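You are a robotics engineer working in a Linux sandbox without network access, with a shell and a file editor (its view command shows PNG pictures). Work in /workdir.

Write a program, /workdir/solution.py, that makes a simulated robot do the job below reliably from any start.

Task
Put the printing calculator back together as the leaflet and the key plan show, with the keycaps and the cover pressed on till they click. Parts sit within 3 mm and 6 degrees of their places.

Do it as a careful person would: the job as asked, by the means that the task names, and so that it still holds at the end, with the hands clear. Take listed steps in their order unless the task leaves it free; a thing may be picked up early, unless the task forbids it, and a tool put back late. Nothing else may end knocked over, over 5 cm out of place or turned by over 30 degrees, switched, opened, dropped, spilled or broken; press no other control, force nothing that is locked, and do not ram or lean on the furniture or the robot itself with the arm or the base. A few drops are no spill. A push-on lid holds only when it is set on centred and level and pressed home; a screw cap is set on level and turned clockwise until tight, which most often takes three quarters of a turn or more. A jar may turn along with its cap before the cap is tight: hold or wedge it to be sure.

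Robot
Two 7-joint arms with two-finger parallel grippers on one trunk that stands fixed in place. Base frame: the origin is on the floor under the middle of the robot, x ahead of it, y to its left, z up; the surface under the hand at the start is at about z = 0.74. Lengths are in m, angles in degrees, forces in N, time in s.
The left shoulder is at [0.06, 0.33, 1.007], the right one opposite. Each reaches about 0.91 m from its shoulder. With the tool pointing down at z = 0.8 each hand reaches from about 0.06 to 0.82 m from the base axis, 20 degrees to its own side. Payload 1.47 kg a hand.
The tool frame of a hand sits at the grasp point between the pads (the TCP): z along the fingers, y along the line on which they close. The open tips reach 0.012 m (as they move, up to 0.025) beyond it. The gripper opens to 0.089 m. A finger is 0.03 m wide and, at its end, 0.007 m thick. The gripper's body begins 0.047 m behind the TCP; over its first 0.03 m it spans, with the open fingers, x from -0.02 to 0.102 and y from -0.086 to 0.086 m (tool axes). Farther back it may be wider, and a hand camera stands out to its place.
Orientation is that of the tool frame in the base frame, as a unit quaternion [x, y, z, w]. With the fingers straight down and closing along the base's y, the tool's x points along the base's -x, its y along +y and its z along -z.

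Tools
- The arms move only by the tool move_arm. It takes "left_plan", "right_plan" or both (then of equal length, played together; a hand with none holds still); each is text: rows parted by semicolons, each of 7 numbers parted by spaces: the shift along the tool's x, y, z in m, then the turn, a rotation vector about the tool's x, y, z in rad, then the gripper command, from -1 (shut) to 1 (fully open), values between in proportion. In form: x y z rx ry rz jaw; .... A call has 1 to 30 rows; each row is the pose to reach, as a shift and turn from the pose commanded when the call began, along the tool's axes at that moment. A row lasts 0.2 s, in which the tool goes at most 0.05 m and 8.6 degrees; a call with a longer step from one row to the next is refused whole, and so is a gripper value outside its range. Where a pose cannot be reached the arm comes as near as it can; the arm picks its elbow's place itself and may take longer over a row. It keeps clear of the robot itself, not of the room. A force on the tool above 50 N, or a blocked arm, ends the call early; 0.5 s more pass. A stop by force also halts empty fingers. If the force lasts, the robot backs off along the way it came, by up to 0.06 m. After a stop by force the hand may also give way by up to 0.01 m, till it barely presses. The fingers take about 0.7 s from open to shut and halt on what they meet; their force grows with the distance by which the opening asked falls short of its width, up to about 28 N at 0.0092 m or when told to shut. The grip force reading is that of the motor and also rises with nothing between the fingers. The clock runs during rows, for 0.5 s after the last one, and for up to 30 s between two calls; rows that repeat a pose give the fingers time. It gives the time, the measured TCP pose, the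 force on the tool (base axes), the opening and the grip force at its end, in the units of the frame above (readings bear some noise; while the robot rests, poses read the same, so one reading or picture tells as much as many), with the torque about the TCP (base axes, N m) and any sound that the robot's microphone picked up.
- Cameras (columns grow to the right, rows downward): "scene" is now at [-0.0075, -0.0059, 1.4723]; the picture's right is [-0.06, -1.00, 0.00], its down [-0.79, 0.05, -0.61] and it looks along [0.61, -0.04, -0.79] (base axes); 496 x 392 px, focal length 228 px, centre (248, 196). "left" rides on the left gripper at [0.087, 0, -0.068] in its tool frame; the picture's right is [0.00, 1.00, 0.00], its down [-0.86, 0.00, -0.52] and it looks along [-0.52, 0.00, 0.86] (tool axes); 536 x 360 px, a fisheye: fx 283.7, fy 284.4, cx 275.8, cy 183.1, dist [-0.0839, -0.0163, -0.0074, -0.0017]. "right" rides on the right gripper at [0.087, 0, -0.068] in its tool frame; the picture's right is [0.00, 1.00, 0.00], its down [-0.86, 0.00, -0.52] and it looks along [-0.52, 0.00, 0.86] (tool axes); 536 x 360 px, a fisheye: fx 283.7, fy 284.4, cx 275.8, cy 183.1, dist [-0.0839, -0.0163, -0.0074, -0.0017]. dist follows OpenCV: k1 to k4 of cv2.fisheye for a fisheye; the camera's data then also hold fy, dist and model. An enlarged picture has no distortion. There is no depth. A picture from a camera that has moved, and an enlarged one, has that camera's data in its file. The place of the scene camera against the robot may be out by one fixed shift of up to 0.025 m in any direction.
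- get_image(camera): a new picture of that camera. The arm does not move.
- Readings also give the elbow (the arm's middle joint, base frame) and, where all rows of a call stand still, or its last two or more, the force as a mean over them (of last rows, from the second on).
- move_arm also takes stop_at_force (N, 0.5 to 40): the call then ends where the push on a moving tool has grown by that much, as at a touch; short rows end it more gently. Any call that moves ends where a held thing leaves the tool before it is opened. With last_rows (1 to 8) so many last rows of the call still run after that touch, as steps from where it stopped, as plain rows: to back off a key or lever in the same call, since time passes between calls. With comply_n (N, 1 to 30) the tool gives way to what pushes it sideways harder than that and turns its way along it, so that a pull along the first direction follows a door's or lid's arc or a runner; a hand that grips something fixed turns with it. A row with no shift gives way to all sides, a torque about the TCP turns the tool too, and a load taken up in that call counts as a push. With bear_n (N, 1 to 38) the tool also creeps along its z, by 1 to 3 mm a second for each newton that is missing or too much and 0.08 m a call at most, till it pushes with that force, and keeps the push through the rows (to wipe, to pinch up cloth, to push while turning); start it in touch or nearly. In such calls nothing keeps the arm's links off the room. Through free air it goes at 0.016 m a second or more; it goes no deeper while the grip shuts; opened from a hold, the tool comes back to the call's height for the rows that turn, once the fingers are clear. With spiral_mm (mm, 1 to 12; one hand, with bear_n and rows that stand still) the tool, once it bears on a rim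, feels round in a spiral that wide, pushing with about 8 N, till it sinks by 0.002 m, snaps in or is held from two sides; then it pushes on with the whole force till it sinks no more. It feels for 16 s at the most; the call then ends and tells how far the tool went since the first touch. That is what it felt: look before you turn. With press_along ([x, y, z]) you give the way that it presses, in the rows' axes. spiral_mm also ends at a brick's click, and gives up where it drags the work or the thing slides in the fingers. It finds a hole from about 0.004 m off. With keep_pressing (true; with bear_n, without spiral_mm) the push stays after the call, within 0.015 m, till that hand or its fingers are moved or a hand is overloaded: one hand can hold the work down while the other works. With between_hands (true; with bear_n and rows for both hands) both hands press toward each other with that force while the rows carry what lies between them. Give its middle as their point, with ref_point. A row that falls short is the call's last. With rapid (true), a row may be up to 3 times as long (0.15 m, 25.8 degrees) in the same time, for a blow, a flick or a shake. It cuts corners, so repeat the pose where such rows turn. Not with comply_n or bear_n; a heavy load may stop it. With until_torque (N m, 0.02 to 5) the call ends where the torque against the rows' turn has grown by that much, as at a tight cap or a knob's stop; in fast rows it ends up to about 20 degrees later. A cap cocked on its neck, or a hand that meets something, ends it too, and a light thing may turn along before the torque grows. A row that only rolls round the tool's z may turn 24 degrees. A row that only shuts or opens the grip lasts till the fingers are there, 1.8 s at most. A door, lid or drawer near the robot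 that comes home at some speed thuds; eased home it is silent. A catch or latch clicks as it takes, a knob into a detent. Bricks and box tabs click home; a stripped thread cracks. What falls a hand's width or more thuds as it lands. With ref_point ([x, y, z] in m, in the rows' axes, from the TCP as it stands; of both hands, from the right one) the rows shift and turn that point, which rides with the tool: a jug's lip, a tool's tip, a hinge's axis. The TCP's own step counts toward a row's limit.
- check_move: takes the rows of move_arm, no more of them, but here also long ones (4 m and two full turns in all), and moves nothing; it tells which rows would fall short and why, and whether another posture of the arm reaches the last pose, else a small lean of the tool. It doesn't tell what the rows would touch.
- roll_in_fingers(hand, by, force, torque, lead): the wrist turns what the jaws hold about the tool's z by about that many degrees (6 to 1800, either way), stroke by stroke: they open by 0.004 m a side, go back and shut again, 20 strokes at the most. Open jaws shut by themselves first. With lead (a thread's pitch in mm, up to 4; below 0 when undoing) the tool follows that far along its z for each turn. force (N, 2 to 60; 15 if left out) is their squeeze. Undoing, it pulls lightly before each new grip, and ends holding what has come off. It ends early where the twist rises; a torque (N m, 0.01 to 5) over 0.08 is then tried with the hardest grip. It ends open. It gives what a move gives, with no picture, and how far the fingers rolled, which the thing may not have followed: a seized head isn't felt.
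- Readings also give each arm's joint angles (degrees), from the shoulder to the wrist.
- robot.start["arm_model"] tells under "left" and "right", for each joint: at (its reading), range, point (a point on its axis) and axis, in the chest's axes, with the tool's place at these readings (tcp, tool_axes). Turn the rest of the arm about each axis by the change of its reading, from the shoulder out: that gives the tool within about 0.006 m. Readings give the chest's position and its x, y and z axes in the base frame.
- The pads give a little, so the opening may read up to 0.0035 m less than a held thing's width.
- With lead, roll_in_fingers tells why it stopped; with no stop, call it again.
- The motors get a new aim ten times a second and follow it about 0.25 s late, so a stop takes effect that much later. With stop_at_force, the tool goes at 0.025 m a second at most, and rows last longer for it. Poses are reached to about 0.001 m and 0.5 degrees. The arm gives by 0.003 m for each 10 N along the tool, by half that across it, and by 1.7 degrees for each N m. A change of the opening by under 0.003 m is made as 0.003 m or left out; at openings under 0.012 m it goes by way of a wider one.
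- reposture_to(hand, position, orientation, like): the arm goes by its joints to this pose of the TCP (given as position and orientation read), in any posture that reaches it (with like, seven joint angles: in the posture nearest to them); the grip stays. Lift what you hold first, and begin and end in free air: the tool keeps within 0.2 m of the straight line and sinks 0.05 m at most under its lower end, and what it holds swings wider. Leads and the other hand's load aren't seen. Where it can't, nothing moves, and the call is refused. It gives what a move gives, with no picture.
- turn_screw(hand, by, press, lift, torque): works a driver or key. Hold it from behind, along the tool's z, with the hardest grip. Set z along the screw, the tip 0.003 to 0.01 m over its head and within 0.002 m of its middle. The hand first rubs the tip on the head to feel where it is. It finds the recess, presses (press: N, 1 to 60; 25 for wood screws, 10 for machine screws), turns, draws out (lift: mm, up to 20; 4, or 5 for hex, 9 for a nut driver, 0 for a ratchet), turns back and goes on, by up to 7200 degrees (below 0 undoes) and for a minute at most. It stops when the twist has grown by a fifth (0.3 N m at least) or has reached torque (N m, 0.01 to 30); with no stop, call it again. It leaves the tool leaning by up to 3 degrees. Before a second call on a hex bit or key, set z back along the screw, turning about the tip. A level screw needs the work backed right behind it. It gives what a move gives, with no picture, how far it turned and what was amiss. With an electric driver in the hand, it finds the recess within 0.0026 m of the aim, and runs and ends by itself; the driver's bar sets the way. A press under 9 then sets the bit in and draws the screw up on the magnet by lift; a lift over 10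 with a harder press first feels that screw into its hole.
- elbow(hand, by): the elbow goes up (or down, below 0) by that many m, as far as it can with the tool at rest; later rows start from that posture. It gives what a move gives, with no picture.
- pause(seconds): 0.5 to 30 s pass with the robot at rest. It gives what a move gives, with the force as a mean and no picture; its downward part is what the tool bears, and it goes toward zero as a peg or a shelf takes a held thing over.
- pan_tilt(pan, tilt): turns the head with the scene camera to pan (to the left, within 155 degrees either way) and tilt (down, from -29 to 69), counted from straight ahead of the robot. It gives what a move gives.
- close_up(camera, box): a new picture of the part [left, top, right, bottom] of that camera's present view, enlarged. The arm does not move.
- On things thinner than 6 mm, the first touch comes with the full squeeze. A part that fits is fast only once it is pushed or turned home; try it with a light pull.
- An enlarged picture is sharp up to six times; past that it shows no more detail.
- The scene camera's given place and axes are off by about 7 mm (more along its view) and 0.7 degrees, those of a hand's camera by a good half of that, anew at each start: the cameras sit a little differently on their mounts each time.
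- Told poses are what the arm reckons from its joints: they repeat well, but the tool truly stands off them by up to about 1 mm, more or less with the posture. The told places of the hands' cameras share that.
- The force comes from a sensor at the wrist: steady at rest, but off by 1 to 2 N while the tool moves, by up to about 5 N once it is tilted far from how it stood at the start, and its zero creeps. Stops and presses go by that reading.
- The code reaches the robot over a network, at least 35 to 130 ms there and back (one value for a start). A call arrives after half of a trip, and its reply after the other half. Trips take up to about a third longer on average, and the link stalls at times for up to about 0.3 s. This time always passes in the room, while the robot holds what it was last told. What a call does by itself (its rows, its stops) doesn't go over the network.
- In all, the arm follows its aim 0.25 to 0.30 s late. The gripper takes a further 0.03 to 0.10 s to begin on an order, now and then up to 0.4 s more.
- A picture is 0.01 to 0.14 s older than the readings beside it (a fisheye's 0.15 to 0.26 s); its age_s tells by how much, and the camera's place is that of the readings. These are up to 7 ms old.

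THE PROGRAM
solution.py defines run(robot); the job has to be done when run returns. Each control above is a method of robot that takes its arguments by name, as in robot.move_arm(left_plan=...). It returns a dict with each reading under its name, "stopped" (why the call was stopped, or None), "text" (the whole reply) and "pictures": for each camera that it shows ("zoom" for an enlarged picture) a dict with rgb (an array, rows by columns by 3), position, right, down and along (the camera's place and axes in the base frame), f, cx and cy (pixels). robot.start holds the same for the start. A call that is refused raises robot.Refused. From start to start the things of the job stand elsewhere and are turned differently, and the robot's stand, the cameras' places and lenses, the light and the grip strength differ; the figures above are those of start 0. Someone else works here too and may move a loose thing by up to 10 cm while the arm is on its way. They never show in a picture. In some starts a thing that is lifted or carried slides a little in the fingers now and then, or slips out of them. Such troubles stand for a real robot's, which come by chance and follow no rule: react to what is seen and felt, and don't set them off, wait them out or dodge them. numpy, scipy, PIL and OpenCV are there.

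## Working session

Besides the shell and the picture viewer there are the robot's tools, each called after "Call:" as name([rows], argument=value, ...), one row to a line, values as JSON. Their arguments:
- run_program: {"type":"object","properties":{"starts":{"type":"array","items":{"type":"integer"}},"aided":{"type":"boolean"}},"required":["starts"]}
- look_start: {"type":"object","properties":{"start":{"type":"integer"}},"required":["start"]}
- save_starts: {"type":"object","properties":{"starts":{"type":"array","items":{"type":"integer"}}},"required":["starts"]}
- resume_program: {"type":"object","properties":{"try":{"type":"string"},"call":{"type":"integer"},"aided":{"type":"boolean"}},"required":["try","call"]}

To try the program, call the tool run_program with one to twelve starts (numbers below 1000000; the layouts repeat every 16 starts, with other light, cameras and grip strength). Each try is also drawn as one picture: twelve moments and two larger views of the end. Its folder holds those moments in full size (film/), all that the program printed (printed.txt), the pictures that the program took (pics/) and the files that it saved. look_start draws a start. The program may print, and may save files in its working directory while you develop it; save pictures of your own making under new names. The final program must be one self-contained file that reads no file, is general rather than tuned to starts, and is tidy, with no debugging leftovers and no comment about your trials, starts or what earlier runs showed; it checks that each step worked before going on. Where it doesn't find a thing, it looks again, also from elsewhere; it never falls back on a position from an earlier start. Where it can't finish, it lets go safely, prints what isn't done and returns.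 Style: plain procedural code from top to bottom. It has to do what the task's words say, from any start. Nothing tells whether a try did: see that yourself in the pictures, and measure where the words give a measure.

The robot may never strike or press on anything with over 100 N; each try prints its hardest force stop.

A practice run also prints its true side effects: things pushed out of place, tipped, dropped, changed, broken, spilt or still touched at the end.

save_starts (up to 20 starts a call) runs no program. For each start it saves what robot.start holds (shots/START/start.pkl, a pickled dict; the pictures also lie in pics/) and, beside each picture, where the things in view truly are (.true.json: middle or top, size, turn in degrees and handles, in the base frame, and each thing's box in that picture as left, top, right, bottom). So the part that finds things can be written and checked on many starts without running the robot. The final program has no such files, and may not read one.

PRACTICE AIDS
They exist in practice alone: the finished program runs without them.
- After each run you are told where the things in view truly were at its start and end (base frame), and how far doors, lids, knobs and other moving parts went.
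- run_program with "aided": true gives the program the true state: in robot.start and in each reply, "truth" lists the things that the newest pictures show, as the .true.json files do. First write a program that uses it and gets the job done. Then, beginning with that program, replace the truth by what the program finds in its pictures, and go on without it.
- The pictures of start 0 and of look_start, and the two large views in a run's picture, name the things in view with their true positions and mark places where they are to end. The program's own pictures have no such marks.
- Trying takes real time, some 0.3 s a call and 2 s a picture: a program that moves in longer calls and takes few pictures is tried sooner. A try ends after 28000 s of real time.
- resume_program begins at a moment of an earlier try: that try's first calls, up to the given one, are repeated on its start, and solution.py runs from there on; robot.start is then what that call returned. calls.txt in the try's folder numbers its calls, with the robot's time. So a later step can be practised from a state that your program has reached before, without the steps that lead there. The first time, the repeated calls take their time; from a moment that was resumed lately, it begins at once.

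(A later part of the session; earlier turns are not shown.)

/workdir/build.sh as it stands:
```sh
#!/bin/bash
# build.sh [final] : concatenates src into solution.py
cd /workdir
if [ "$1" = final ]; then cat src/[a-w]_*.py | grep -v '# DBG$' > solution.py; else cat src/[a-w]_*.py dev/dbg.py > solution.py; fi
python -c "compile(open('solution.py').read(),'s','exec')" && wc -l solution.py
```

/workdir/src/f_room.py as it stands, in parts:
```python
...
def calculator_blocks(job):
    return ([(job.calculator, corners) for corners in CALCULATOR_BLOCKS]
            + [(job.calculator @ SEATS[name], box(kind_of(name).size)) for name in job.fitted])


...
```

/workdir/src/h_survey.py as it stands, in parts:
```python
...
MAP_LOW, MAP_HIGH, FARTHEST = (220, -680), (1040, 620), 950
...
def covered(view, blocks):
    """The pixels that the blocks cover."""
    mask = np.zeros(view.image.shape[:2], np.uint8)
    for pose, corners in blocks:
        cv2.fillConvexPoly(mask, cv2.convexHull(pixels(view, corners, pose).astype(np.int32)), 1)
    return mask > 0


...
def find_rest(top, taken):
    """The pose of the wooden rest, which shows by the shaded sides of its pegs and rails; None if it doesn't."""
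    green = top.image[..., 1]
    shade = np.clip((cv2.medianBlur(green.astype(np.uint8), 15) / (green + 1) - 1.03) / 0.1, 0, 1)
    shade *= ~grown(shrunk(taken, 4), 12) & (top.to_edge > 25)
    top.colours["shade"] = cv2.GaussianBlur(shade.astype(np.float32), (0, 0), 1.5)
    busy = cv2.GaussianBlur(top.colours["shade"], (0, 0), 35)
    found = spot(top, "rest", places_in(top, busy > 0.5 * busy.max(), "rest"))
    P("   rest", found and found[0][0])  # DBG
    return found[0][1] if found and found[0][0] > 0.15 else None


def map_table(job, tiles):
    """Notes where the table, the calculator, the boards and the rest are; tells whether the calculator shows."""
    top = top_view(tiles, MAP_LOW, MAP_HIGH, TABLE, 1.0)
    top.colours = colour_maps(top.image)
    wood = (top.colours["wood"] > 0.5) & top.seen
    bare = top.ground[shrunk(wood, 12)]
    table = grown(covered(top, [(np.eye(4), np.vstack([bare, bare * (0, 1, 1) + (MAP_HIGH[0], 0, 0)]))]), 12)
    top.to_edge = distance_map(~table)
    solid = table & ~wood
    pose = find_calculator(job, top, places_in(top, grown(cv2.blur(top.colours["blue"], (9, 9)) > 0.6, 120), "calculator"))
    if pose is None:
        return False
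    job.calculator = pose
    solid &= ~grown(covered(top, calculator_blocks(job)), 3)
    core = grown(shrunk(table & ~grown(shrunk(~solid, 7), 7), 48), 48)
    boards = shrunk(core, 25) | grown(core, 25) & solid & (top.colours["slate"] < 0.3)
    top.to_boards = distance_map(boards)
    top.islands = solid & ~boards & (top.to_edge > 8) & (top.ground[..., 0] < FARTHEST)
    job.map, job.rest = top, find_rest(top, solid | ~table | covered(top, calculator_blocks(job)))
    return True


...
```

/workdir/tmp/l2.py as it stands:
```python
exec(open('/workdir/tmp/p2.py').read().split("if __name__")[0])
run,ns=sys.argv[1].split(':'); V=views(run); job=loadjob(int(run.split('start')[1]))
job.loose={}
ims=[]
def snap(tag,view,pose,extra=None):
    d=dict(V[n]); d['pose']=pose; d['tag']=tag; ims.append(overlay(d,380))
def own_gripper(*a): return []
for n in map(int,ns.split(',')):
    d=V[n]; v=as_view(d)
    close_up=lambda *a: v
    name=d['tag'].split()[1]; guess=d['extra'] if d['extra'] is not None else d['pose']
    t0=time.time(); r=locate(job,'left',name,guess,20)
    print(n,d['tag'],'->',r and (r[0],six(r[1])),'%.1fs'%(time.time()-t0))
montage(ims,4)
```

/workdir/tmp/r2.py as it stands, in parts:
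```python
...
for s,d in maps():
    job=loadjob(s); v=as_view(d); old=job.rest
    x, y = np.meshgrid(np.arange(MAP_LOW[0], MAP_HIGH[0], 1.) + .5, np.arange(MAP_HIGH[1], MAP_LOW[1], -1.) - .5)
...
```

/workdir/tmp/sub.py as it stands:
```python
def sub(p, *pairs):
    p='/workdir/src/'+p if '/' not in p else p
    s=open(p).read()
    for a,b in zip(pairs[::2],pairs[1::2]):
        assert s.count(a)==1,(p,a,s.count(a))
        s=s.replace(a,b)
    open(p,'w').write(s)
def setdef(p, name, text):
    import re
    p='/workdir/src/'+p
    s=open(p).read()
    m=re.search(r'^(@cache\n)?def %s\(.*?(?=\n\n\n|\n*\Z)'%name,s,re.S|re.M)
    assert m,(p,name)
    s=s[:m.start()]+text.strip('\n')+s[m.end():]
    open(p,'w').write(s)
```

View /workdir/tmp/a.png

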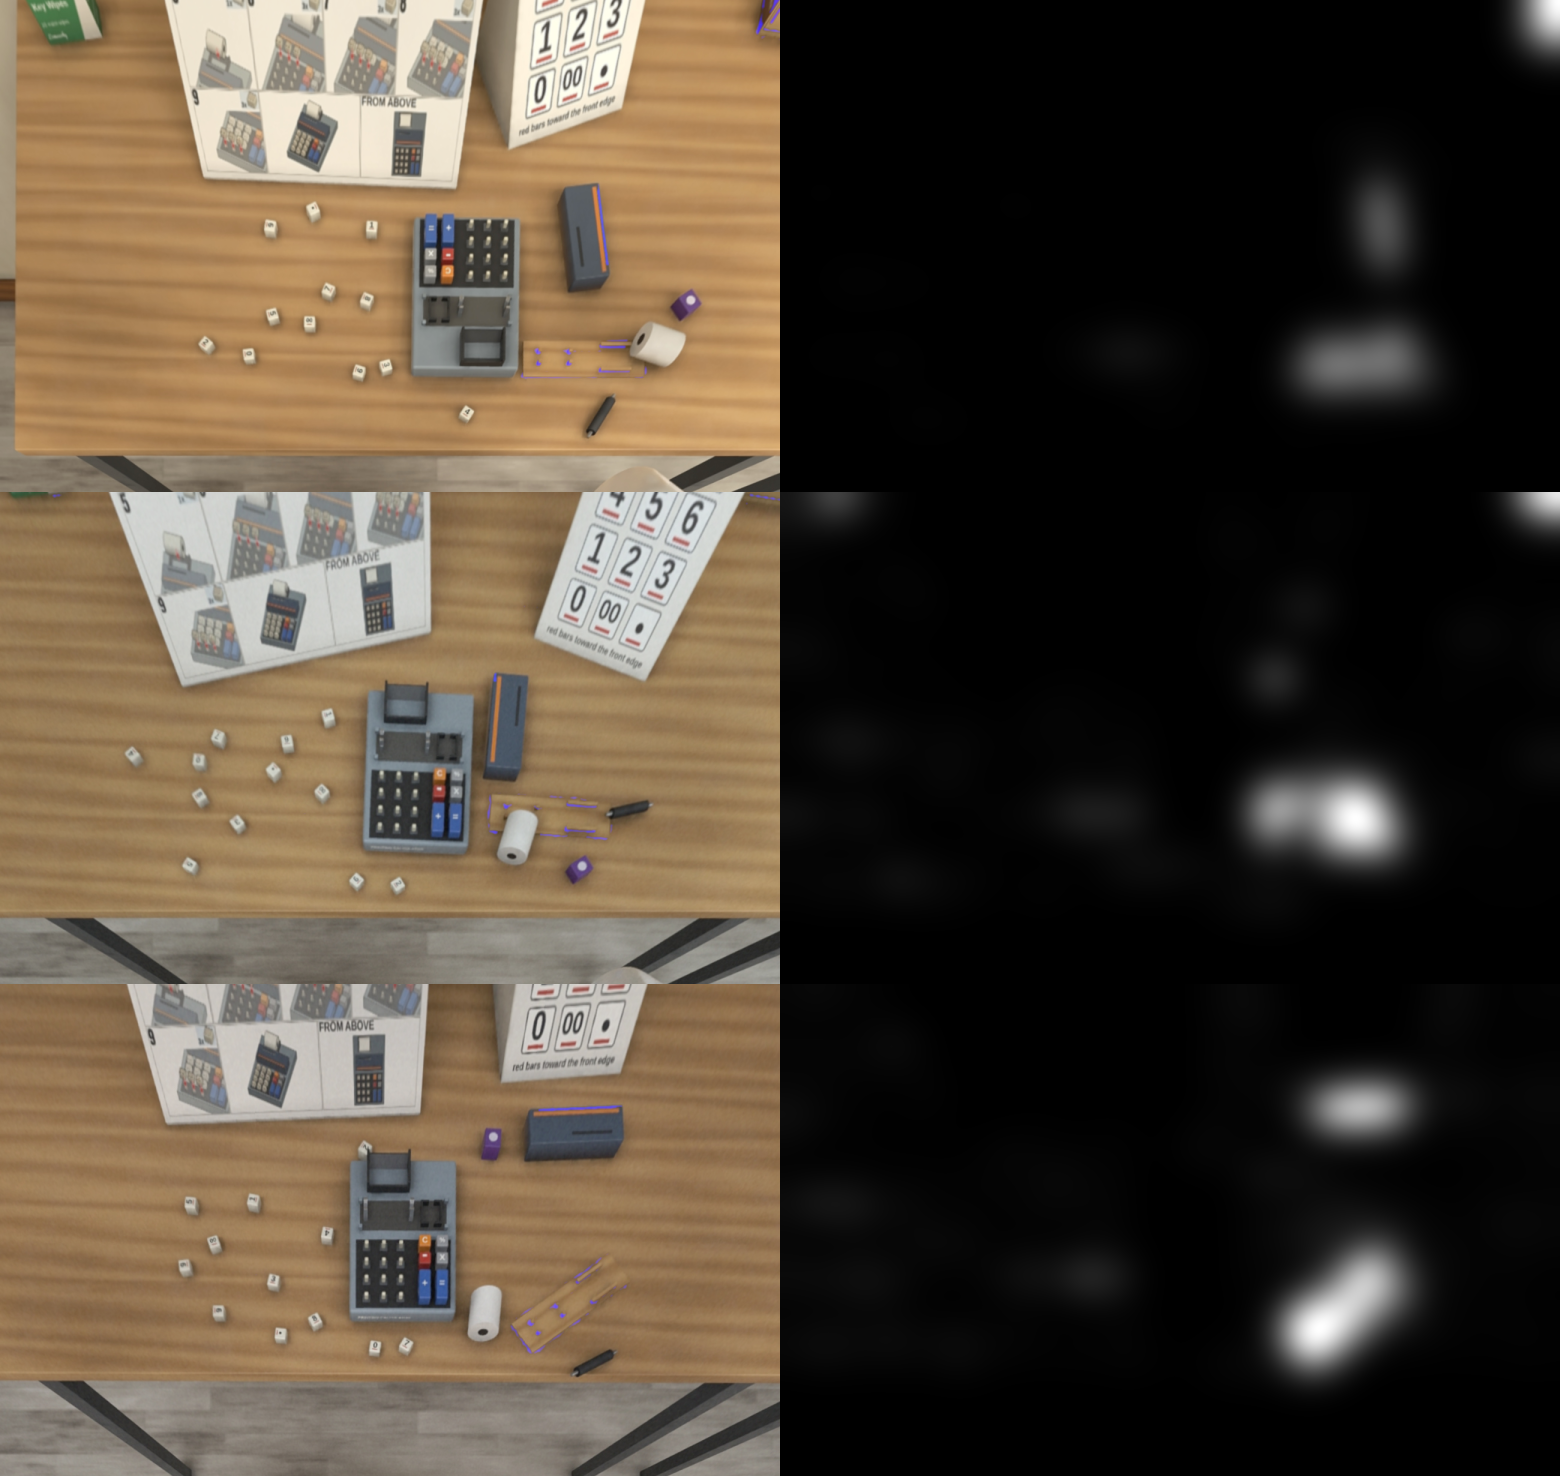

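```bash
cd /workdir; python - <<'EOF'
exec(open('tmp/sub.py').read())
sub('h_survey.py','''(top.to_edge > 25)
''','''(top.to_edge > 25) & (top.ground[..., 0] < FARTHEST)
''','busy > 0.5 * busy.max()','busy > 0.35 * busy.max()',
'''    job.map, job.rest = top, find_rest(top, solid | ~table | covered(top, calculator_blocks(job)))
''','''    rest = find_rest(top, solid | ~table | covered(top, calculator_blocks(job)))
    job.map, job.rest = top, job.rest if rest is None else rest
''')
EOF
sed -i 's/old=job.rest/old=job.rest; job.rest=None/' tmp/r2.py
timeout 300 python tmp/r2.py -a; timeout 200 python tmp/l2.py 014_start26:2,3,4,5,18,25
```

```text
   rest 0.4287300165582293 16 [ 517.5  -267.5   740.      0.      0.    -84.62] [ 520.   -265.    740.      0.      0.    -87.02] 1.6s
   rest 0.7471667994434961 17 [ 540.   -350.    740.     -0.     -0.    -91.81] [ 540.   -350.    740.     -0.     -0.    -91.81] 1.7s
   rest 0.7715867956305534 17 [ 540.   -350.    740.     -0.     -0.    -91.81] [ 540.   -350.    740.     -0.     -0.    -91.81] 1.7s
   rest 0.8026866266466851 18 [ 587.5 -252.5  740.    -0.    -0.   -94.2] [ 587.5 -252.5  740.    -0.    -0.   -94.2] 1.9s
   rest 0.1344445623556869 18 False [ 587.5 -252.5  740.    -0.    -0.   -94.2] 1.3s
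   rest 0.814474427067532 19 [ 590.   -202.5   740.      0.      0.    -89.41] [ 590.   -202.5   740.      0.      0.    -89.41] 1.6s
   rest 0.7874064689528435 19 [ 590.   -202.5   740.      0.      0.    -89.41] [ 590.   -202.5   740.      0.      0.    -89.41] 1.6s
   rest 0.8210649672336684 20 [ 637.5  -300.    740.      0.      0.    -89.41] [ 637.5  -300.    740.      0.      0.    -89.41] 1.5s
   rest 0.8285588185720244 20 [ 637.5  -300.    740.      0.      0.    -89.41] [ 637.5  -300.    740.      0.      0.    -89.41] 1.6s
   rest 0.6649822222348379 21 [ 490.   -347.5   740.     -0.     -0.    -91.81] [ 490.   -347.5   740.     -0.     -0.    -91.81] 1.5s
   rest 0.6547650164104225 21 [ 490.   -347.5   740.     -0.     -0.    -91.81] [ 490.   -347.5   740.     -0.     -0.    -91.81] 1.6s
   rest 0.7370372041463334 22 [ 637.5  -300.    740.      0.      0.    -89.41] [ 637.5  -300.    740.      0.      0.    -89.41] 1.9s
   rest 0.7063024084474271 22 [ 640.   -300.    740.     -0.     -0.    -91.81] [ 637.5  -300.    740.      0.      0.    -89.41] 1.6s
   rest 0.6827813735345257 23 [ 490.   -297.5   740.     -0.     -0.    -91.81] [ 490.   -300.    740.      0.      0.    -89.41] 1.5s
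   rest 0.6860883530179157 23 [ 490.   -297.5   740.     -0.     -0.    -91.81] [ 490.   -300.    740.      0.      0.    -89.41] 1.6s
   rest 0.2516673171426376 24 [ 497.5 -295.   740.    -0.    -0.   -94.2] [ 497.5 -295.   740.    -0.    -0.   -94.2] 1.6s
   rest 0.6972339650393626 24 [ 497.5 -295.   740.    -0.    -0.   -94.2] [ 497.5 -295.   740.    -0.    -0.   -94.2] 1.9s
   rest 0.6996155913798153 25 [ 437.5  -250.    740.      0.      0.    -89.41] [ 437.5  -250.    740.      0.      0.    -89.41] 1.8s
   rest 0.6484466188728955 25 [ 437.5  -250.    740.      0.      0.    -89.41] [ 437.5  -250.    740.      0.      0.    -89.41] 1.7s
   rest 0.6011576683378095 26 [ 440.   -347.5   740.     -0.     -0.    -91.81] [ 427.5  -272.5   740.      0.      0.    -87.02] 2.1s
   rest 0.6199984229403364 26 [ 440.   -347.5   740.     -0.     -0.    -91.81] [ 427.5  -272.5   740.      0.      0.    -87.02] 1.7s
   rest 0.46374071393407207 27 [ 505.   -330.    740.      0.      0.    -55.89] [ 505.   -330.    740.      0.      0.    -55.89] 2.1s
   rest 0.47636347970472936 27 [ 505.   -330.    740.      0.      0.    -55.89] [ 505.   -330.    740.      0.      0.    -55.89] 1.8s
   located roll score 1.02 share 0.84 [ 446.45 -456.44  767.01    2.7    -3.52   76.31] off [-0.19  1.99  2.95] up [ 0.07 -0.    1.  ]
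2 locate roll -> ('roll', array([ 446.45, -456.44,  767.01,    2.7 ,   -3.52,   76.31])) 0.2s
   located cartridge score 0.99 share 0.88 [ 521.98 -512.95  750.82   -0.      0.01  123.41] off [-0.01 -0.   -0.08] up [-0.  0.  1.]
3 locate cartridge -> ('cartridge', array([ 521.98, -512.95,  750.82,   -0.  ,    0.01,  123.41])) 0.4s
   located cover score 0.82 share 1.00 [ 628.63 -343.6   756.05    0.      0.02    7.11] off [0.05 0.01 0.35] up [-0.  0.  1.]
4 locate cover -> ('cover', array([ 628.63, -343.6 ,  756.05,    0.  ,    0.02,    7.11])) 0.2s
   located platen score 1.01 share 0.82 [ 341.3  -375.72  748.      0.     -0.    148.55] off [-2.27  1.4   0.03] up [ 0. -0.  1.]
5 locate platen -> ('platen', array([ 341.3 , -375.72,  748.  ,    0.  ,   -0.  ,  148.55])) 0.3s
   located platen score 0.89 share 0.79 [ 343.04 -376.68  747.96   -0.01    0.    148.55] off [-0.03  0.02 -0.01] up [-0.  0.  1.]
18 locate platen -> ('platen', array([ 343.04, -376.68,  747.96,   -0.01,    0.  ,  148.55])) 0.3s
   located cartridge score 0.74 share 1.00 [ 521.58 -512.4   750.27    0.     -0.    123.54] off [-0.06  0.11 -0.28] up [ 0. -0.  1.]
25 locate cartridge -> ('cartridge', array([ 521.58, -512.4 ,  750.27,    0.  ,   -0.  ,  123.54])) 0.1s
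```

View /workdir/tmp/a.png

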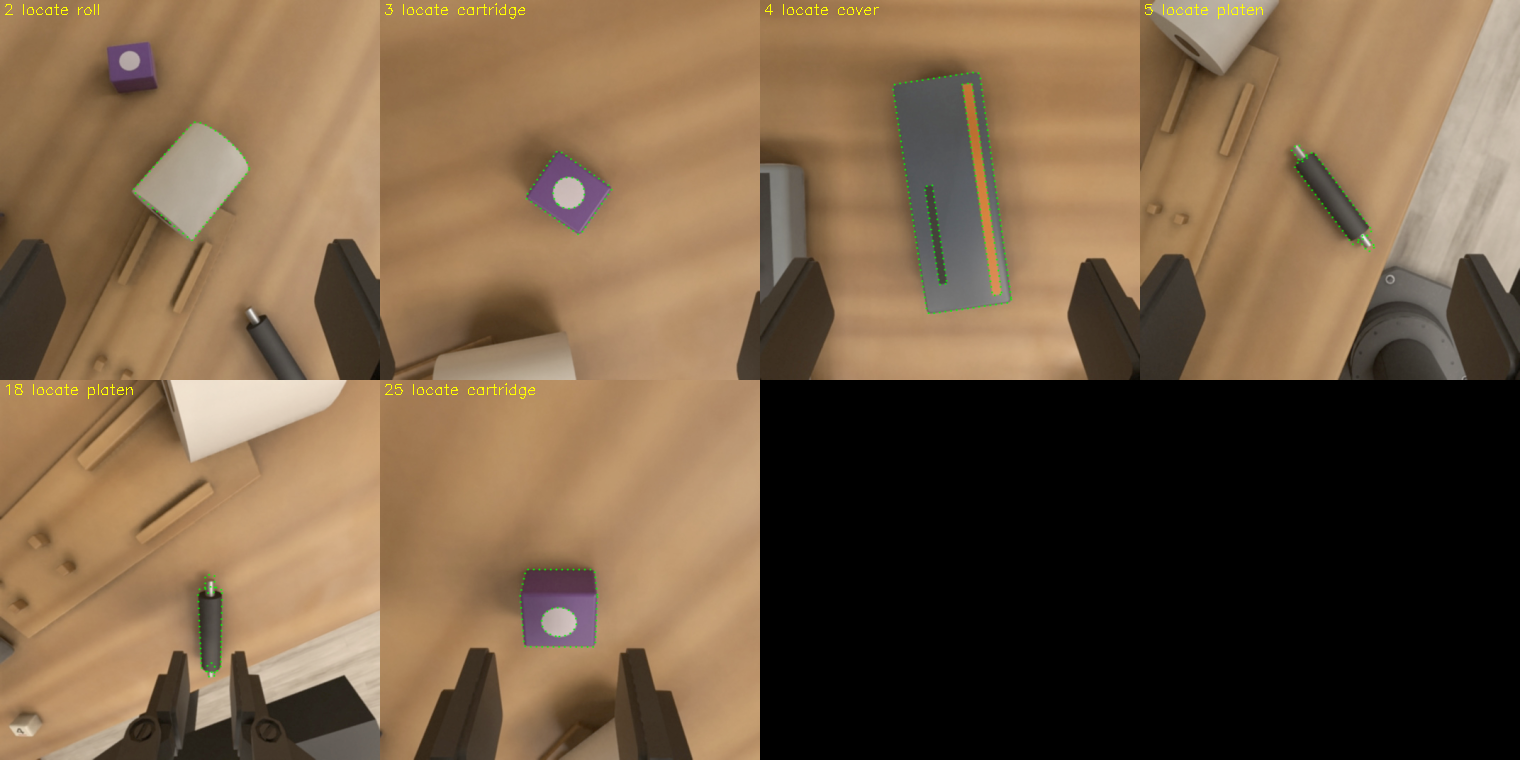

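```bash
cd /workdir; ./build.sh
```

```text
1573 solution.py
```

Call:
run_program(starts=[28,29,30,31,32,33,34,35,36,37,38,42])

```text
start 28: the program ran to its end; ended at 936 s after 716 calls; force stops 0; side effects: none; picture: runs/016_start28/film.png
truly, at the start (base frame, m): printing calculator middle [0.593, -0.074, 0.765], turned -91.0 degrees; platen roller middle [0.772, -0.051, 0.748], turned -92.0 degrees; ink cartridge middle [0.675, -0.261, 0.751], turned -43.0 degrees; tally roll middle [0.755, -0.237, 0.764], turned 131.0 degrees; number keycap middle [0.712, 0.228, 0.747], turned -179.0 degrees; number keycap middle [0.656, 0.216, 0.747], turned -51.0 degrees; number keycap middle [0.689, 0.044, 0.747], turned 46.0 degrees; number keycap middle [0.599, 0.23, 0.747], turned -154.0 degrees; number keycap middle [0.612, 0.156, 0.747], turned 156.0 degrees; number keycap middle [0.532, 0.128, 0.747], turned 2.0 degrees; number keycap middle [0.508, 0.067, 0.747], turned 3.0 degrees; number keycap middle [0.423, 0.288, 0.747], turned 25.0 degrees; number keycap middle [0.439, 0.125, 0.747], turned 151.0 degrees; number keycap middle [0.724, 0.091, 0.747], turned -101.0 degrees; number keycap middle [0.448, 0.078, 0.747], turned -68.0 degrees; number keycap middle [0.593, 0.062, 0.747], turned -126.0 degrees
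truly, at the end (base frame, m): printing calculator middle [0.593, -0.074, 0.765], turned -91.0 degrees; ink cartridge middle [0.623, -0.118, 0.781], turned 89.0 degrees; tally roll middle [0.687, -0.052, 0.794], turned 89.0 degrees; number keycap middle [0.546, -0.042, 0.78], turned -91.0 degrees; number keycap middle [0.492, -0.041, 0.78], turned -91.0 degrees; number keycap middle [0.519, -0.015, 0.78], turned -91.0 degrees; number keycap middle [0.573, -0.042, 0.78], turned -91.0 degrees; number keycap middle [0.518, -0.069, 0.78], turned -90.0 degrees; number keycap middle [0.573, -0.015, 0.78], turned -91.0 degrees; number keycap middle [0.491, -0.068, 0.78], turned -91.0 degrees; number keycap middle [0.546, -0.015, 0.78], turned -89.0 degrees; number keycap middle [0.572, -0.069, 0.78], turned -92.0 degrees; number keycap middle [0.519, -0.042, 0.78], turned -92.0 degrees; number keycap middle [0.492, -0.014, 0.78], turned -89.0 degrees; number keycap middle [0.545, -0.069, 0.78], turned -91.0 degrees; printer cover middle [0.624, -0.074, 0.785], turned -91.0 degrees
All parts are in their seats.

start 29: the program ran to its end; ended at 984 s after 759 calls; force stops 0; side effects: none; picture: runs/016_start29/film.png
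truly, at the start (base frame, m): printing calculator middle [0.455, -0.059, 0.765], turned 70.0 degrees; platen roller middle [0.35, -0.253, 0.748], turned 10.0 degrees; ink cartridge middle [0.679, -0.246, 0.751], turned -86.0 degrees; tally roll middle [0.428, -0.529, 0.764], turned 160.0 degrees; number keycap middle [0.381, 0.198, 0.747], turned -160.0 degrees; number keycap middle [0.427, 0.15, 0.747], turned -47.0 degrees; number keycap middle [0.558, 0.087, 0.747], turned 179.0 degrees; number keycap middle [0.334, 0.228, 0.747], turned 0.0 degrees; number keycap middle [0.461, 0.198, 0.747], turned -120.0 degrees; number keycap middle [0.663, -0.027, 0.747], turned -14.0 degrees; number keycap middle [0.326, 0.147, 0.747], turned -90.0 degrees; number keycap middle [0.502, 0.185, 0.747], turned -136.0 degrees; number keycap middle [0.626, 0.233, 0.747], turned -141.0 degrees; number keycap middle [0.459, 0.111, 0.747], turned 106.0 degrees; number keycap middle [0.561, 0.155, 0.747], turned 79.0 degrees; number keycap middle [0.55, 0.222, 0.747], turned -67.0 degrees
truly, at the end (base frame, m): printing calculator middle [0.455, -0.059, 0.765], turned 70.0 degrees; platen roller middle [0.419, -0.07, 0.784], turned 70.0 degrees; ink cartridge middle [0.441, -0.007, 0.781], turned -109.0 degrees; tally roll middle [0.36, -0.051, 0.794], turned -109.0 degrees; number keycap middle [0.49, -0.105, 0.78], turned 70.0 degrees; number keycap middle [0.541, -0.123, 0.78], turned 70.0 degrees; number keycap middle [0.506, -0.139, 0.78], turned 72.0 degrees; number keycap middle [0.464, -0.096, 0.78], turned 70.0 degrees; number keycap middle [0.524, -0.088, 0.78], turned 70.0 degrees; number keycap middle [0.455, -0.121, 0.78], turned 70.0 degrees; number keycap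 middle [0.55, -0.097, 0.78], turned 68.0 degrees; number keycap middle [0.481, -0.13, 0.78], turned 71.0 degrees; number keycap middle [0.474, -0.07, 0.78], turned 71.0 degrees; number keycap middle [0.515, -0.114, 0.78], turned 70.0 degrees; number keycap middle [0.532, -0.148, 0.78], turned 70.0 degrees; number keycap middle [0.499, -0.079, 0.78], turned 70.0 degrees
All parts are in their seats.

start 30: the program ran to its end; ended at 1034 s after 778 calls; force stops 0; side effects: none; picture: runs/016_start30/film.png
truly, at the start (base frame, m): printing calculator middle [0.581, -0.058, 0.765], turned -94.0 degrees; platen roller middle [0.58, -0.289, 0.752], turned -154.0 degrees; ink cartridge middle [0.435, -0.205, 0.751], turned 2.0 degrees; tally roll middle [0.712, -0.214, 0.764], turned 13.0 degrees; number keycap middle [0.462, 0.312, 0.747], turned -147.0 degrees; number keycap middle [0.682, 0.343, 0.747], turned -103.0 degrees; number keycap middle [0.478, 0.086, 0.747], turned 37.0 degrees; number keycap middle [0.701, 0.218, 0.747], turned -169.0 degrees; number keycap middle [0.596, 0.067, 0.747], turned 24.0 degrees; number keycap middle [0.464, 0.161, 0.747], turned 168.0 degrees; number keycap middle [0.642, 0.197, 0.747], turned 12.0 degrees; number keycap middle [0.565, 0.281, 0.747], turned -33.0 degrees; number keycap middle [0.612, 0.246, 0.747], turned -145.0 degrees; number keycap middle [0.597, 0.131, 0.747], turned 175.0 degrees; number keycap middle [0.518, 0.262, 0.747], turned 75.0 degrees; number keycap middle [0.522, 0.131, 0.747], turned -160.0 degrees
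truly, at the end (base frame, m): printing calculator middle [0.581, -0.058, 0.765], turned -94.0 degrees; platen roller middle [0.614, -0.036, 0.784], turned -94.0 degrees; ink cartridge middle [0.608, -0.104, 0.781], turned 86.0 degrees; tally roll middle [0.675, -0.041, 0.794], turned 86.0 degrees; number keycap middle [0.535, -0.024, 0.78], turned -94.0 degrees; number keycap middle [0.481, -0.02, 0.78], turned -94.0 degrees; number keycap middle [0.51, 0.005, 0.78], turned -94.0 degrees; number keycap middle [0.562, -0.026, 0.78], turned -94.0 degrees; number keycap middle [0.506, -0.049, 0.78], turned -95.0 degrees; number keycap middle [0.564, 0.001, 0.78], turned -94.0 degrees; number keycap middle [0.479, -0.047, 0.78], turned -94.0 degrees; number keycap middle [0.537, 0.003, 0.78], turned -94.0 degrees; number keycap middle [0.56, -0.053, 0.78], turned -94.0 degrees; number keycap middle [0.508, -0.022, 0.78], turned -93.0 degrees; number keycap middle [0.483, 0.007, 0.78], turned -94.0 degrees; number keycap middle [0.533, -0.051, 0.78], turned -94.0 degrees
All parts are in their seats.

start 31: the program ran to its end; ended at 992 s after 753 calls; force stops 0; side effects: none; picture: runs/016_start31/film.png
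truly, at the start (base frame, m): printing calculator middle [0.54, 0.064, 0.765], turned -176.0 degrees; platen roller middle [0.72, -0.096, 0.748], turned -156.0 degrees; ink cartridge middle [0.43, -0.149, 0.751], turned -91.0 degrees; tally roll middle [0.457, -0.247, 0.764], turned 102.0 degrees; number keycap middle [0.695, 0.003, 0.747], turned -65.0 degrees; number keycap middle [0.413, 0.185, 0.747], turned 150.0 degrees; number keycap middle [0.733, 0.232, 0.747], turned -129.0 degrees; number keycap middle [0.658, 0.354, 0.747], turned 160.0 degrees; number keycap middle [0.74, 0.302, 0.747], turned 170.0 degrees; number keycap middle [0.498, 0.333, 0.747], turned 156.0 degrees; number keycap middle [0.678, 0.206, 0.747], turned 128.0 degrees; number keycap middle [0.457, 0.271, 0.747], turned 106.0 degrees; number keycap middle [0.408, 0.0, 0.747], turned -107.0 degrees; number keycap middle [0.5, 0.261, 0.747], turned -89.0 degrees; number keycap middle [0.747, 0.138, 0.747], turned 134.0 degrees; number keycap middle [0.645, 0.277, 0.747], turned 26.0 degrees
truly, at the end (base frame, m): printing calculator middle [0.54, 0.064, 0.765], turned -176.0 degrees; platen roller middle [0.567, 0.035, 0.784], turned -176.0 degrees; ink cartridge middle [0.498, 0.03, 0.781], turned -175.0 degrees; tally roll middle [0.572, -0.027, 0.794], turned -175.0 degrees; number keycap middle [0.568, 0.114, 0.78], turned -175.0 degrees; number keycap middle [0.564, 0.168, 0.78], turned -175.0 degrees; number keycap middle [0.593, 0.143, 0.78], turned -176.0 degrees; number keycap middle [0.57, 0.087, 0.78], turned -176.0 degrees; number keycap middle [0.539, 0.139, 0.78], turned -175.0 degrees; number keycap middle [0.597, 0.09, 0.78], turned -175.0 degrees; number keycap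 middle [0.537, 0.166, 0.78], turned -176.0 degrees; number keycap middle [0.595, 0.116, 0.78], turned -176.0 degrees; number keycap middle [0.543, 0.085, 0.78], turned -176.0 degrees; number keycap middle [0.566, 0.141, 0.78], turned -175.0 degrees; number keycap middle [0.59, 0.17, 0.78], turned -175.0 degrees; number keycap middle [0.541, 0.112, 0.78], turned -176.0 degrees
All parts are in their seats.

start 32: the program ran to its end; ended at 977 s after 705 calls; force stops 0; side effects: none; picture: runs/016_start32/film.png
truly, at the start (base frame, m): printing calculator middle [0.545, 0.0, 0.765], turned -90.0 degrees; platen roller middle [0.523, -0.156, 0.751], turned 69.0 degrees; ink cartridge middle [0.618, -0.264, 0.751], turned 113.0 degrees; tally roll middle [0.468, -0.415, 0.764], turned 0.0 degrees; number keycap middle [0.457, 0.298, 0.747], turned -180.0 degrees; number keycap middle [0.551, 0.42, 0.747], turned -39.0 degrees; number keycap middle [0.43, 0.252, 0.747], turned 34.0 degrees; number keycap middle [0.518, 0.298, 0.747], turned 9.0 degrees; number keycap middle [0.408, 0.169, 0.747], turned -5.0 degrees; number keycap middle [0.595, 0.123, 0.747], turned 92.0 degrees; number keycap middle [0.438, 0.212, 0.747], turned 115.0 degrees; number keycap middle [0.385, 0.076, 0.747], turned -138.0 degrees; number keycap middle [0.713, 0.088, 0.747], turned -178.0 degrees; number keycap middle [0.535, 0.245, 0.747], turned 59.0 degrees; number keycap middle [0.646, 0.147, 0.747], turned -52.0 degrees; number keycap middle [0.57, 0.197, 0.747], turned -78.0 degrees
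truly, at the end (base frame, m): printing calculator middle [0.545, 0.0, 0.765], turned -90.0 degrees; platen roller middle [0.576, 0.026, 0.784], turned 90.0 degrees; ink cartridge middle [0.576, -0.044, 0.781], turned -90.0 degrees; tally roll middle [0.638, 0.024, 0.794], turned 90.0 degrees; number keycap middle [0.497, 0.031, 0.78], turned -90.0 degrees; number keycap middle [0.443, 0.031, 0.78], turned -91.0 degrees; number keycap middle [0.47, 0.058, 0.78], turned -88.0 degrees; number keycap middle [0.524, 0.031, 0.78], turned -90.0 degrees; number keycap middle [0.47, 0.004, 0.78], turned -91.0 degrees; number keycap middle [0.524, 0.058, 0.78], turned -90.0 degrees; number keycap middle [0.443, 0.004, 0.78], turned -90.0 degrees; number keycap middle [0.497, 0.058, 0.78], turned -90.0 degrees; number keycap middle [0.524, 0.004, 0.78], turned -89.0 degrees; number keycap middle [0.47, 0.031, 0.78], turned -89.0 degrees; number keycap middle [0.443, 0.058, 0.78], turned -89.0 degrees; number keycap middle [0.497, 0.004, 0.78], turned -89.0 degrees
All parts are in their seats.

start 33: the program ran to its end; ended at 942 s after 702 calls; force stops 0; side effects: none; picture: runs/016_start33/film.png
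truly, at the start (base frame, m): printing calculator middle [0.594, -0.117, 0.765], turned -92.0 degrees; platen roller middle [0.46, -0.278, 0.748], turned 48.0 degrees; ink cartridge middle [0.724, -0.261, 0.751], turned -169.0 degrees; tally roll middle [0.504, -0.488, 0.764], turned 156.0 degrees; number keycap middle [0.513, 0.071, 0.747], turned -88.0 degrees; number keycap middle [0.654, 0.326, 0.747], turned 57.0 degrees; number keycap middle [0.567, 0.074, 0.747], turned 33.0 degrees; number keycap middle [0.583, 0.228, 0.747], turned -75.0 degrees; number keycap middle [0.431, -0.079, 0.747], turned 34.0 degrees; number keycap middle [0.648, 0.033, 0.747], turned 87.0 degrees; number keycap middle [0.684, 0.109, 0.747], turned -71.0 degrees; number keycap middle [0.57, 0.119, 0.747], turned -123.0 degrees; number keycap middle [0.621, 0.276, 0.747], turned 169.0 degrees; number keycap middle [0.682, 0.174, 0.747], turned -45.0 degrees; number keycap middle [0.552, 0.164, 0.747], turned -156.0 degrees; printer cover middle [0.702, -0.392, 0.754], turned -112.0 degrees
truly, at the end (base frame, m): printing calculator middle [0.594, -0.117, 0.765], turned -92.0 degrees; platen roller middle [0.626, -0.093, 0.784], turned 88.0 degrees; ink cartridge middle [0.623, -0.163, 0.781], turned -92.0 degrees; tally roll middle [0.689, -0.097, 0.794], turned 88.0 degrees; number keycap middle [0.547, -0.085, 0.78], turned -93.0 degrees; number keycap middle [0.493, -0.083, 0.78], turned -92.0 degrees; number keycap middle [0.521, -0.057, 0.78], turned -92.0 degrees; number keycap middle [0.574, -0.086, 0.78], turned -92.0 degrees; number keycap middle [0.519, -0.111, 0.78], turned -93.0 degrees; number keycap middle [0.575, -0.059, 0.78], turned -92.0 degrees; number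 keycap middle [0.492, -0.11, 0.78], turned -92.0 degrees; number keycap middle [0.548, -0.058, 0.78], turned -93.0 degrees; number keycap middle [0.573, -0.113, 0.78], turned -92.0 degrees; number keycap middle [0.52, -0.084, 0.78], turned -92.0 degrees; number keycap middle [0.494, -0.056, 0.78], turned -92.0 degrees; number keycap middle [0.546, -0.112, 0.78], turned -92.0 degrees
All parts are in their seats.

start 34: the program ran to its end; ended at 955 s after 729 calls; force stops 0; side effects: none; picture: runs/016_start34/film.png
truly, at the start (base frame, m): printing calculator middle [0.602, -0.012, 0.765], turned -90.0 degrees; platen roller middle [0.732, -0.197, 0.748], turned -49.0 degrees; ink cartridge middle [0.775, 0.093, 0.751], turned -179.0 degrees; tally roll middle [0.633, -0.356, 0.766], turned -28.0 degrees; number keycap middle [0.469, 0.299, 0.747], turned 69.0 degrees; number keycap middle [0.626, 0.112, 0.747], turned -21.0 degrees; number keycap middle [0.594, 0.216, 0.747], turned 135.0 degrees; number keycap middle [0.68, 0.202, 0.747], turned 133.0 degrees; number keycap middle [0.542, 0.154, 0.747], turned -19.0 degrees; number keycap middle [0.543, 0.196, 0.747], turned -71.0 degrees; number keycap middle [0.806, 0.193, 0.747], turned 77.0 degrees; number keycap middle [0.697, 0.275, 0.747], turned 166.0 degrees; number keycap middle [0.808, 0.148, 0.747], turned 102.0 degrees; number keycap middle [0.696, 0.122, 0.747], turned 86.0 degrees; number keycap middle [0.608, 0.263, 0.747], turned 89.0 degrees; number keycap middle [0.65, 0.347, 0.747], turned 19.0 degrees
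truly, at the end (base frame, m): printing calculator middle [0.602, -0.012, 0.765], turned -90.0 degrees; platen roller middle [0.633, 0.013, 0.784], turned 90.0 degrees; ink cartridge middle [0.633, -0.057, 0.781], turned 90.0 degrees; tally roll middle [0.693, 0.012, 0.794], turned -90.0 degrees; number keycap middle [0.554, 0.019, 0.78], turned -88.0 degrees; number keycap middle [0.5, 0.019, 0.78], turned -91.0 degrees; number keycap middle [0.527, 0.046, 0.78], turned -90.0 degrees; number keycap middle [0.581, 0.019, 0.78], turned -90.0 degrees; number keycap middle [0.527, -0.008, 0.78], turned -90.0 degrees; number keycap middle [0.581, 0.046, 0.78], turned -89.0 degrees; number keycap middle [0.5, -0.008, 0.78], turned -90.0 degrees; number keycap middle [0.554, 0.046, 0.78], turned -90.0 degrees; number keycap middle [0.581, -0.008, 0.78], turned -90.0 degrees; number keycap middle [0.527, 0.019, 0.78], turned -90.0 degrees; number keycap middle [0.5, 0.046, 0.78], turned -90.0 degrees; number keycap middle [0.554, -0.008, 0.78], turned -90.0 degrees
All parts are in their seats.

start 35: the program ran to its end; ended at 955 s after 715 calls; force stops 0; side effects: none; picture: runs/016_start35/film.png
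truly, at the start (base frame, m): printing calculator middle [0.647, 0.063, 0.765], turned -95.0 degrees; platen roller middle [0.5, -0.265, 0.748], turned -170.0 degrees; ink cartridge middle [0.76, 0.196, 0.751], turned -12.0 degrees; tally roll middle [0.498, -0.129, 0.764], turned -1.0 degrees; number keycap middle [0.55, 0.217, 0.747], turned 60.0 degrees; number keycap middle [0.526, 0.3, 0.747], turned 146.0 degrees; number keycap middle [0.658, 0.392, 0.747], turned -40.0 degrees; number keycap middle [0.503, 0.419, 0.747], turned -36.0 degrees; number keycap middle [0.653, 0.317, 0.747], turned 106.0 degrees; number keycap middle [0.583, 0.266, 0.747], turned -51.0 degrees; number keycap middle [0.663, 0.212, 0.747], turned 115.0 degrees; number keycap middle [0.519, -0.059, 0.747], turned -152.0 degrees; number keycap middle [0.488, 0.114, 0.747], turned 127.0 degrees; number keycap middle [0.739, 0.339, 0.747], turned -11.0 degrees; number keycap middle [0.592, 0.217, 0.747], turned -83.0 degrees; printer cover middle [0.745, -0.107, 0.754], turned -164.0 degrees
truly, at the end (base frame, m): printing calculator middle [0.647, 0.063, 0.765], turned -95.0 degrees; platen roller middle [0.68, 0.085, 0.784], turned -95.0 degrees; ink cartridge middle [0.674, 0.016, 0.781], turned -95.0 degrees; tally roll middle [0.741, 0.08, 0.794], turned 85.0 degrees; number keycap middle [0.601, 0.098, 0.78], turned -93.0 degrees; number keycap middle [0.548, 0.103, 0.78], turned -95.0 degrees; number keycap middle [0.577, 0.127, 0.78], turned -95.0 degrees; number keycap middle [0.628, 0.096, 0.78], turned -95.0 degrees; number keycap middle [0.572, 0.074, 0.78], turned -95.0 degrees; number keycap middle [0.631, 0.123, 0.78], turned -95.0 degrees; number keycap middle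 [0.545, 0.076, 0.78], turned -94.0 degrees; number keycap middle [0.604, 0.125, 0.78], turned -92.0 degrees; number keycap middle [0.626, 0.069, 0.78], turned -95.0 degrees; number keycap middle [0.575, 0.1, 0.78], turned -95.0 degrees; number keycap middle [0.55, 0.13, 0.78], turned -96.0 degrees; number keycap middle [0.599, 0.071, 0.78], turned -95.0 degrees
All parts are in their seats.

start 36: the program ran to its end; ended at 982 s after 742 calls; force stops 0; side effects: none; picture: runs/016_start36/film.png
truly, at the start (base frame, m): printing calculator middle [0.697, -0.073, 0.765], turned -89.0 degrees; platen roller middle [0.843, -0.266, 0.748], turned -59.0 degrees; ink cartridge middle [0.569, -0.207, 0.751], turned -154.0 degrees; tally roll middle [0.535, -0.294, 0.764], turned -19.0 degrees; number keycap middle [0.61, 0.164, 0.747], turned 162.0 degrees; number keycap middle [0.773, 0.072, 0.747], turned 70.0 degrees; number keycap middle [0.617, 0.108, 0.747], turned 87.0 degrees; number keycap middle [0.768, 0.295, 0.747], turned -78.0 degrees; number keycap middle [0.678, 0.351, 0.747], turned 67.0 degrees; number keycap middle [0.533, 0.047, 0.747], turned -6.0 degrees; number keycap middle [0.527, -0.007, 0.747], turned 19.0 degrees; number keycap middle [0.866, 0.111, 0.747], turned -114.0 degrees; number keycap middle [0.687, 0.082, 0.747], turned -103.0 degrees; number keycap middle [0.671, 0.146, 0.747], turned 57.0 degrees; number keycap middle [0.624, 0.22, 0.747], turned 170.0 degrees; number keycap middle [0.706, 0.302, 0.747], turned 132.0 degrees
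truly, at the end (base frame, m): printing calculator middle [0.697, -0.073, 0.765], turned -89.0 degrees; platen roller middle [0.728, -0.047, 0.784], turned 90.0 degrees; ink cartridge middle [0.728, -0.116, 0.781], turned -88.0 degrees; tally roll middle [0.789, -0.048, 0.794], turned -89.0 degrees; number keycap middle [0.649, -0.042, 0.78], turned -90.0 degrees; number keycap middle [0.595, -0.043, 0.78], turned -90.0 degrees; number keycap middle [0.621, -0.015, 0.78], turned -92.0 degrees; number keycap middle [0.676, -0.042, 0.78], turned -89.0 degrees; number keycap middle [0.622, -0.069, 0.78], turned -90.0 degrees; number keycap middle [0.675, -0.015, 0.78], turned -89.0 degrees; number keycap middle [0.595, -0.07, 0.78], turned -89.0 degrees; number keycap middle [0.648, -0.015, 0.78], turned -89.0 degrees; number keycap middle [0.676, -0.069, 0.78], turned -89.0 degrees; number keycap middle [0.622, -0.042, 0.78], turned -88.0 degrees; number keycap middle [0.594, -0.016, 0.78], turned -89.0 degrees; number keycap middle [0.649, -0.069, 0.78], turned -88.0 degrees
All parts are in their seats.

start 37: the program ran to its end; ended at 953 s after 719 calls; force stops 0; side effects: none; picture: runs/016_start37/film.png
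truly, at the start (base frame, m): printing calculator middle [0.585, -0.103, 0.765], turned -92.0 degrees; platen roller middle [0.398, -0.011, 0.748], turned 83.0 degrees; ink cartridge middle [0.504, -0.501, 0.751], turned -139.0 degrees; tally roll middle [0.591, -0.25, 0.764], turned -27.0 degrees; number keycap middle [0.537, 0.032, 0.747], turned 138.0 degrees; number keycap middle [0.53, 0.111, 0.747], turned 172.0 degrees; number keycap middle [0.486, 0.048, 0.747], turned 28.0 degrees; number keycap middle [0.398, 0.339, 0.747], turned -19.0 degrees; number keycap middle [0.659, 0.114, 0.747], turned -121.0 degrees; number keycap middle [0.416, 0.146, 0.747], turned -137.0 degrees; number keycap middle [0.533, 0.244, 0.747], turned 177.0 degrees; number keycap middle [0.456, 0.24, 0.747], turned -42.0 degrees; number keycap middle [0.412, -0.096, 0.747], turned -127.0 degrees; number keycap middle [0.672, 0.281, 0.747], turned 141.0 degrees; number keycap middle [0.672, 0.185, 0.747], turned -132.0 degrees; number keycap middle [0.374, 0.082, 0.747], turned 160.0 degrees
truly, at the end (base frame, m): printing calculator middle [0.585, -0.103, 0.765], turned -92.0 degrees; platen roller middle [0.617, -0.079, 0.784], turned 88.0 degrees; ink cartridge middle [0.614, -0.148, 0.781], turned -93.0 degrees; tally roll middle [0.679, -0.083, 0.794], turned -93.0 degrees; number keycap middle [0.538, -0.07, 0.78], turned -93.0 degrees; number keycap middle [0.484, -0.068, 0.78], turned -92.0 degrees; number keycap middle [0.512, -0.042, 0.78], turned -92.0 degrees; number keycap middle [0.565, -0.071, 0.78], turned -93.0 degrees; number keycap middle [0.51, -0.096, 0.78], turned -93.0 degrees; number keycap middle [0.566, -0.044, 0.78], turned -92.0 degrees; number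 keycap middle [0.483, -0.095, 0.78], turned -93.0 degrees; number keycap middle [0.539, -0.043, 0.78], turned -93.0 degrees; number keycap middle [0.564, -0.098, 0.78], turned -93.0 degrees; number keycap middle [0.511, -0.069, 0.78], turned -92.0 degrees; number keycap middle [0.485, -0.041, 0.78], turned -92.0 degrees; number keycap middle [0.537, -0.097, 0.78], turned -92.0 degrees
All parts are in their seats.

start 38: the program ran to its end; ended at 1148 s after 841 calls; force stops 1, the hardest at 52 N; side effects: none; picture: runs/016_start38/film.png
truly, at the start (base frame, m): printing calculator middle [0.807, -0.027, 0.765], turned 179.0 degrees; platen roller middle [0.75, -0.319, 0.748], turned -136.0 degrees; ink cartridge middle [0.803, -0.21, 0.751], turned -71.0 degrees; tally roll middle [0.544, -0.225, 0.764], turned 20.0 degrees; number keycap middle [0.648, 0.143, 0.747], turned 106.0 degrees; number keycap middle [0.636, -0.121, 0.747], turned 89.0 degrees; number keycap middle [0.611, 0.233, 0.747], turned -1.0 degrees; number keycap middle [0.589, 0.056, 0.747], turned -100.0 degrees; number keycap middle [0.773, 0.276, 0.747], turned -112.0 degrees; number keycap middle [0.523, 0.299, 0.747], turned 82.0 degrees; number keycap middle [0.56, 0.211, 0.747], turned 145.0 degrees; number keycap middle [0.582, 0.01, 0.747], turned -80.0 degrees; number keycap middle [0.665, -0.173, 0.747], turned -99.0 degrees; number keycap middle [0.677, -0.007, 0.747], turned 147.0 degrees; number keycap middle [0.662, 0.083, 0.747], turned -148.0 degrees; number keycap middle [0.661, 0.19, 0.747], turned 159.0 degrees
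truly, at the end (base frame, m): printing calculator middle [0.658, -0.037, 0.765], turned 175.0 degrees; platen roller middle [0.681, -0.071, 0.784], turned 174.0 degrees; ink cartridge middle [0.612, -0.064, 0.781], turned -5.0 degrees; tally roll middle [0.674, -0.132, 0.794], turned 174.0 degrees; number keycap middle [0.694, 0.007, 0.78], turned 175.0 degrees; number keycap middle [0.699, 0.061, 0.78], turned 175.0 degrees; number keycap middle [0.723, 0.032, 0.78], turned 173.0 degrees; number keycap middle [0.691, -0.019, 0.78], turned 174.0 degrees; number keycap middle [0.669, 0.037, 0.78], turned 175.0 degrees; number keycap middle [0.718, -0.022, 0.78], turned 173.0 degrees; number keycap middle [0.672, 0.064, 0.78], turned 175.0 degrees; number keycap middle [0.721, 0.005, 0.78], turned 174.0 degrees; number keycap middle [0.664, -0.017, 0.78], turned 174.0 degrees; number keycap middle [0.696, 0.034, 0.78], turned 175.0 degrees; number keycap middle [0.726, 0.059, 0.78], turned 174.0 degrees; number keycap middle [0.667, 0.01, 0.78], turned 175.0 degrees
All parts are in their seats.

start 42: the program ran to its end; ended at 1437 s after 980 calls; force stops 0; side effects: none; picture: runs/016_start42/film.png
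truly, at the start (base frame, m): printing calculator middle [0.53, -0.151, 0.765], turned 89.0 degrees; platen roller middle [0.343, -0.376, 0.748], turned -32.0 degrees; ink cartridge middle [0.522, -0.513, 0.751], turned 124.0 degrees; tally roll middle [0.447, -0.455, 0.767], turned -103.0 degrees; number keycap middle [0.507, 0.164, 0.747], turned -165.0 degrees; number keycap middle [0.495, 0.102, 0.747], turned -91.0 degrees; number keycap middle [0.651, 0.001, 0.747], turned -94.0 degrees; number keycap middle [0.532, 0.009, 0.747], turned 157.0 degrees; number keycap middle [0.423, -0.023, 0.747], turned -164.0 degrees; number keycap middle [0.547, 0.071, 0.747], turned -25.0 degrees; number keycap middle [0.68, 0.097, 0.747], turned 26.0 degrees; number keycap middle [0.346, -0.155, 0.747], turned -125.0 degrees; number keycap middle [0.414, 0.021, 0.747], turned 162.0 degrees; number keycap middle [0.46, 0.273, 0.747], turned -129.0 degrees; number keycap middle [0.442, 0.202, 0.747], turned -173.0 degrees; number keycap middle [0.652, 0.168, 0.747], turned 170.0 degrees
truly, at the end (base frame, m): printing calculator middle [0.53, -0.151, 0.765], turned 89.0 degrees; platen roller middle [0.499, -0.173, 0.784], turned 89.0 degrees; ink cartridge middle [0.499, -0.106, 0.781], turned -91.0 degrees; tally roll middle [0.435, -0.175, 0.794], turned -91.0 degrees; number keycap middle [0.507, 0.164, 0.747], turned -165.0 degrees; number keycap middle [0.495, 0.102, 0.747], turned -91.0 degrees; number keycap middle [0.651, 0.001, 0.747], turned -94.0 degrees; number keycap middle [0.564, -0.14, 0.777], turned 157.0 degrees; number keycap middle [0.423, -0.023, 0.747], turned -164.0 degrees; number keycap middle [0.55, -0.209, 0.78], turned 90.0 degrees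; number keycap middle [0.68, 0.097, 0.747], turned 26.0 degrees; number keycap middle [0.346, -0.155, 0.747], turned -125.0 degrees; number keycap middle [0.414, 0.021, 0.747], turned 162.0 degrees; number keycap middle [0.46, 0.273, 0.747], turned -129.0 degrees; number keycap middle [0.442, 0.202, 0.747], turned -173.0 degrees; number keycap middle [0.652, 0.168, 0.747], turned 170.0 degrees
Not fitted: 8, 9, 4, 5, 6, 1, 2, 3, 0, 00, .
```

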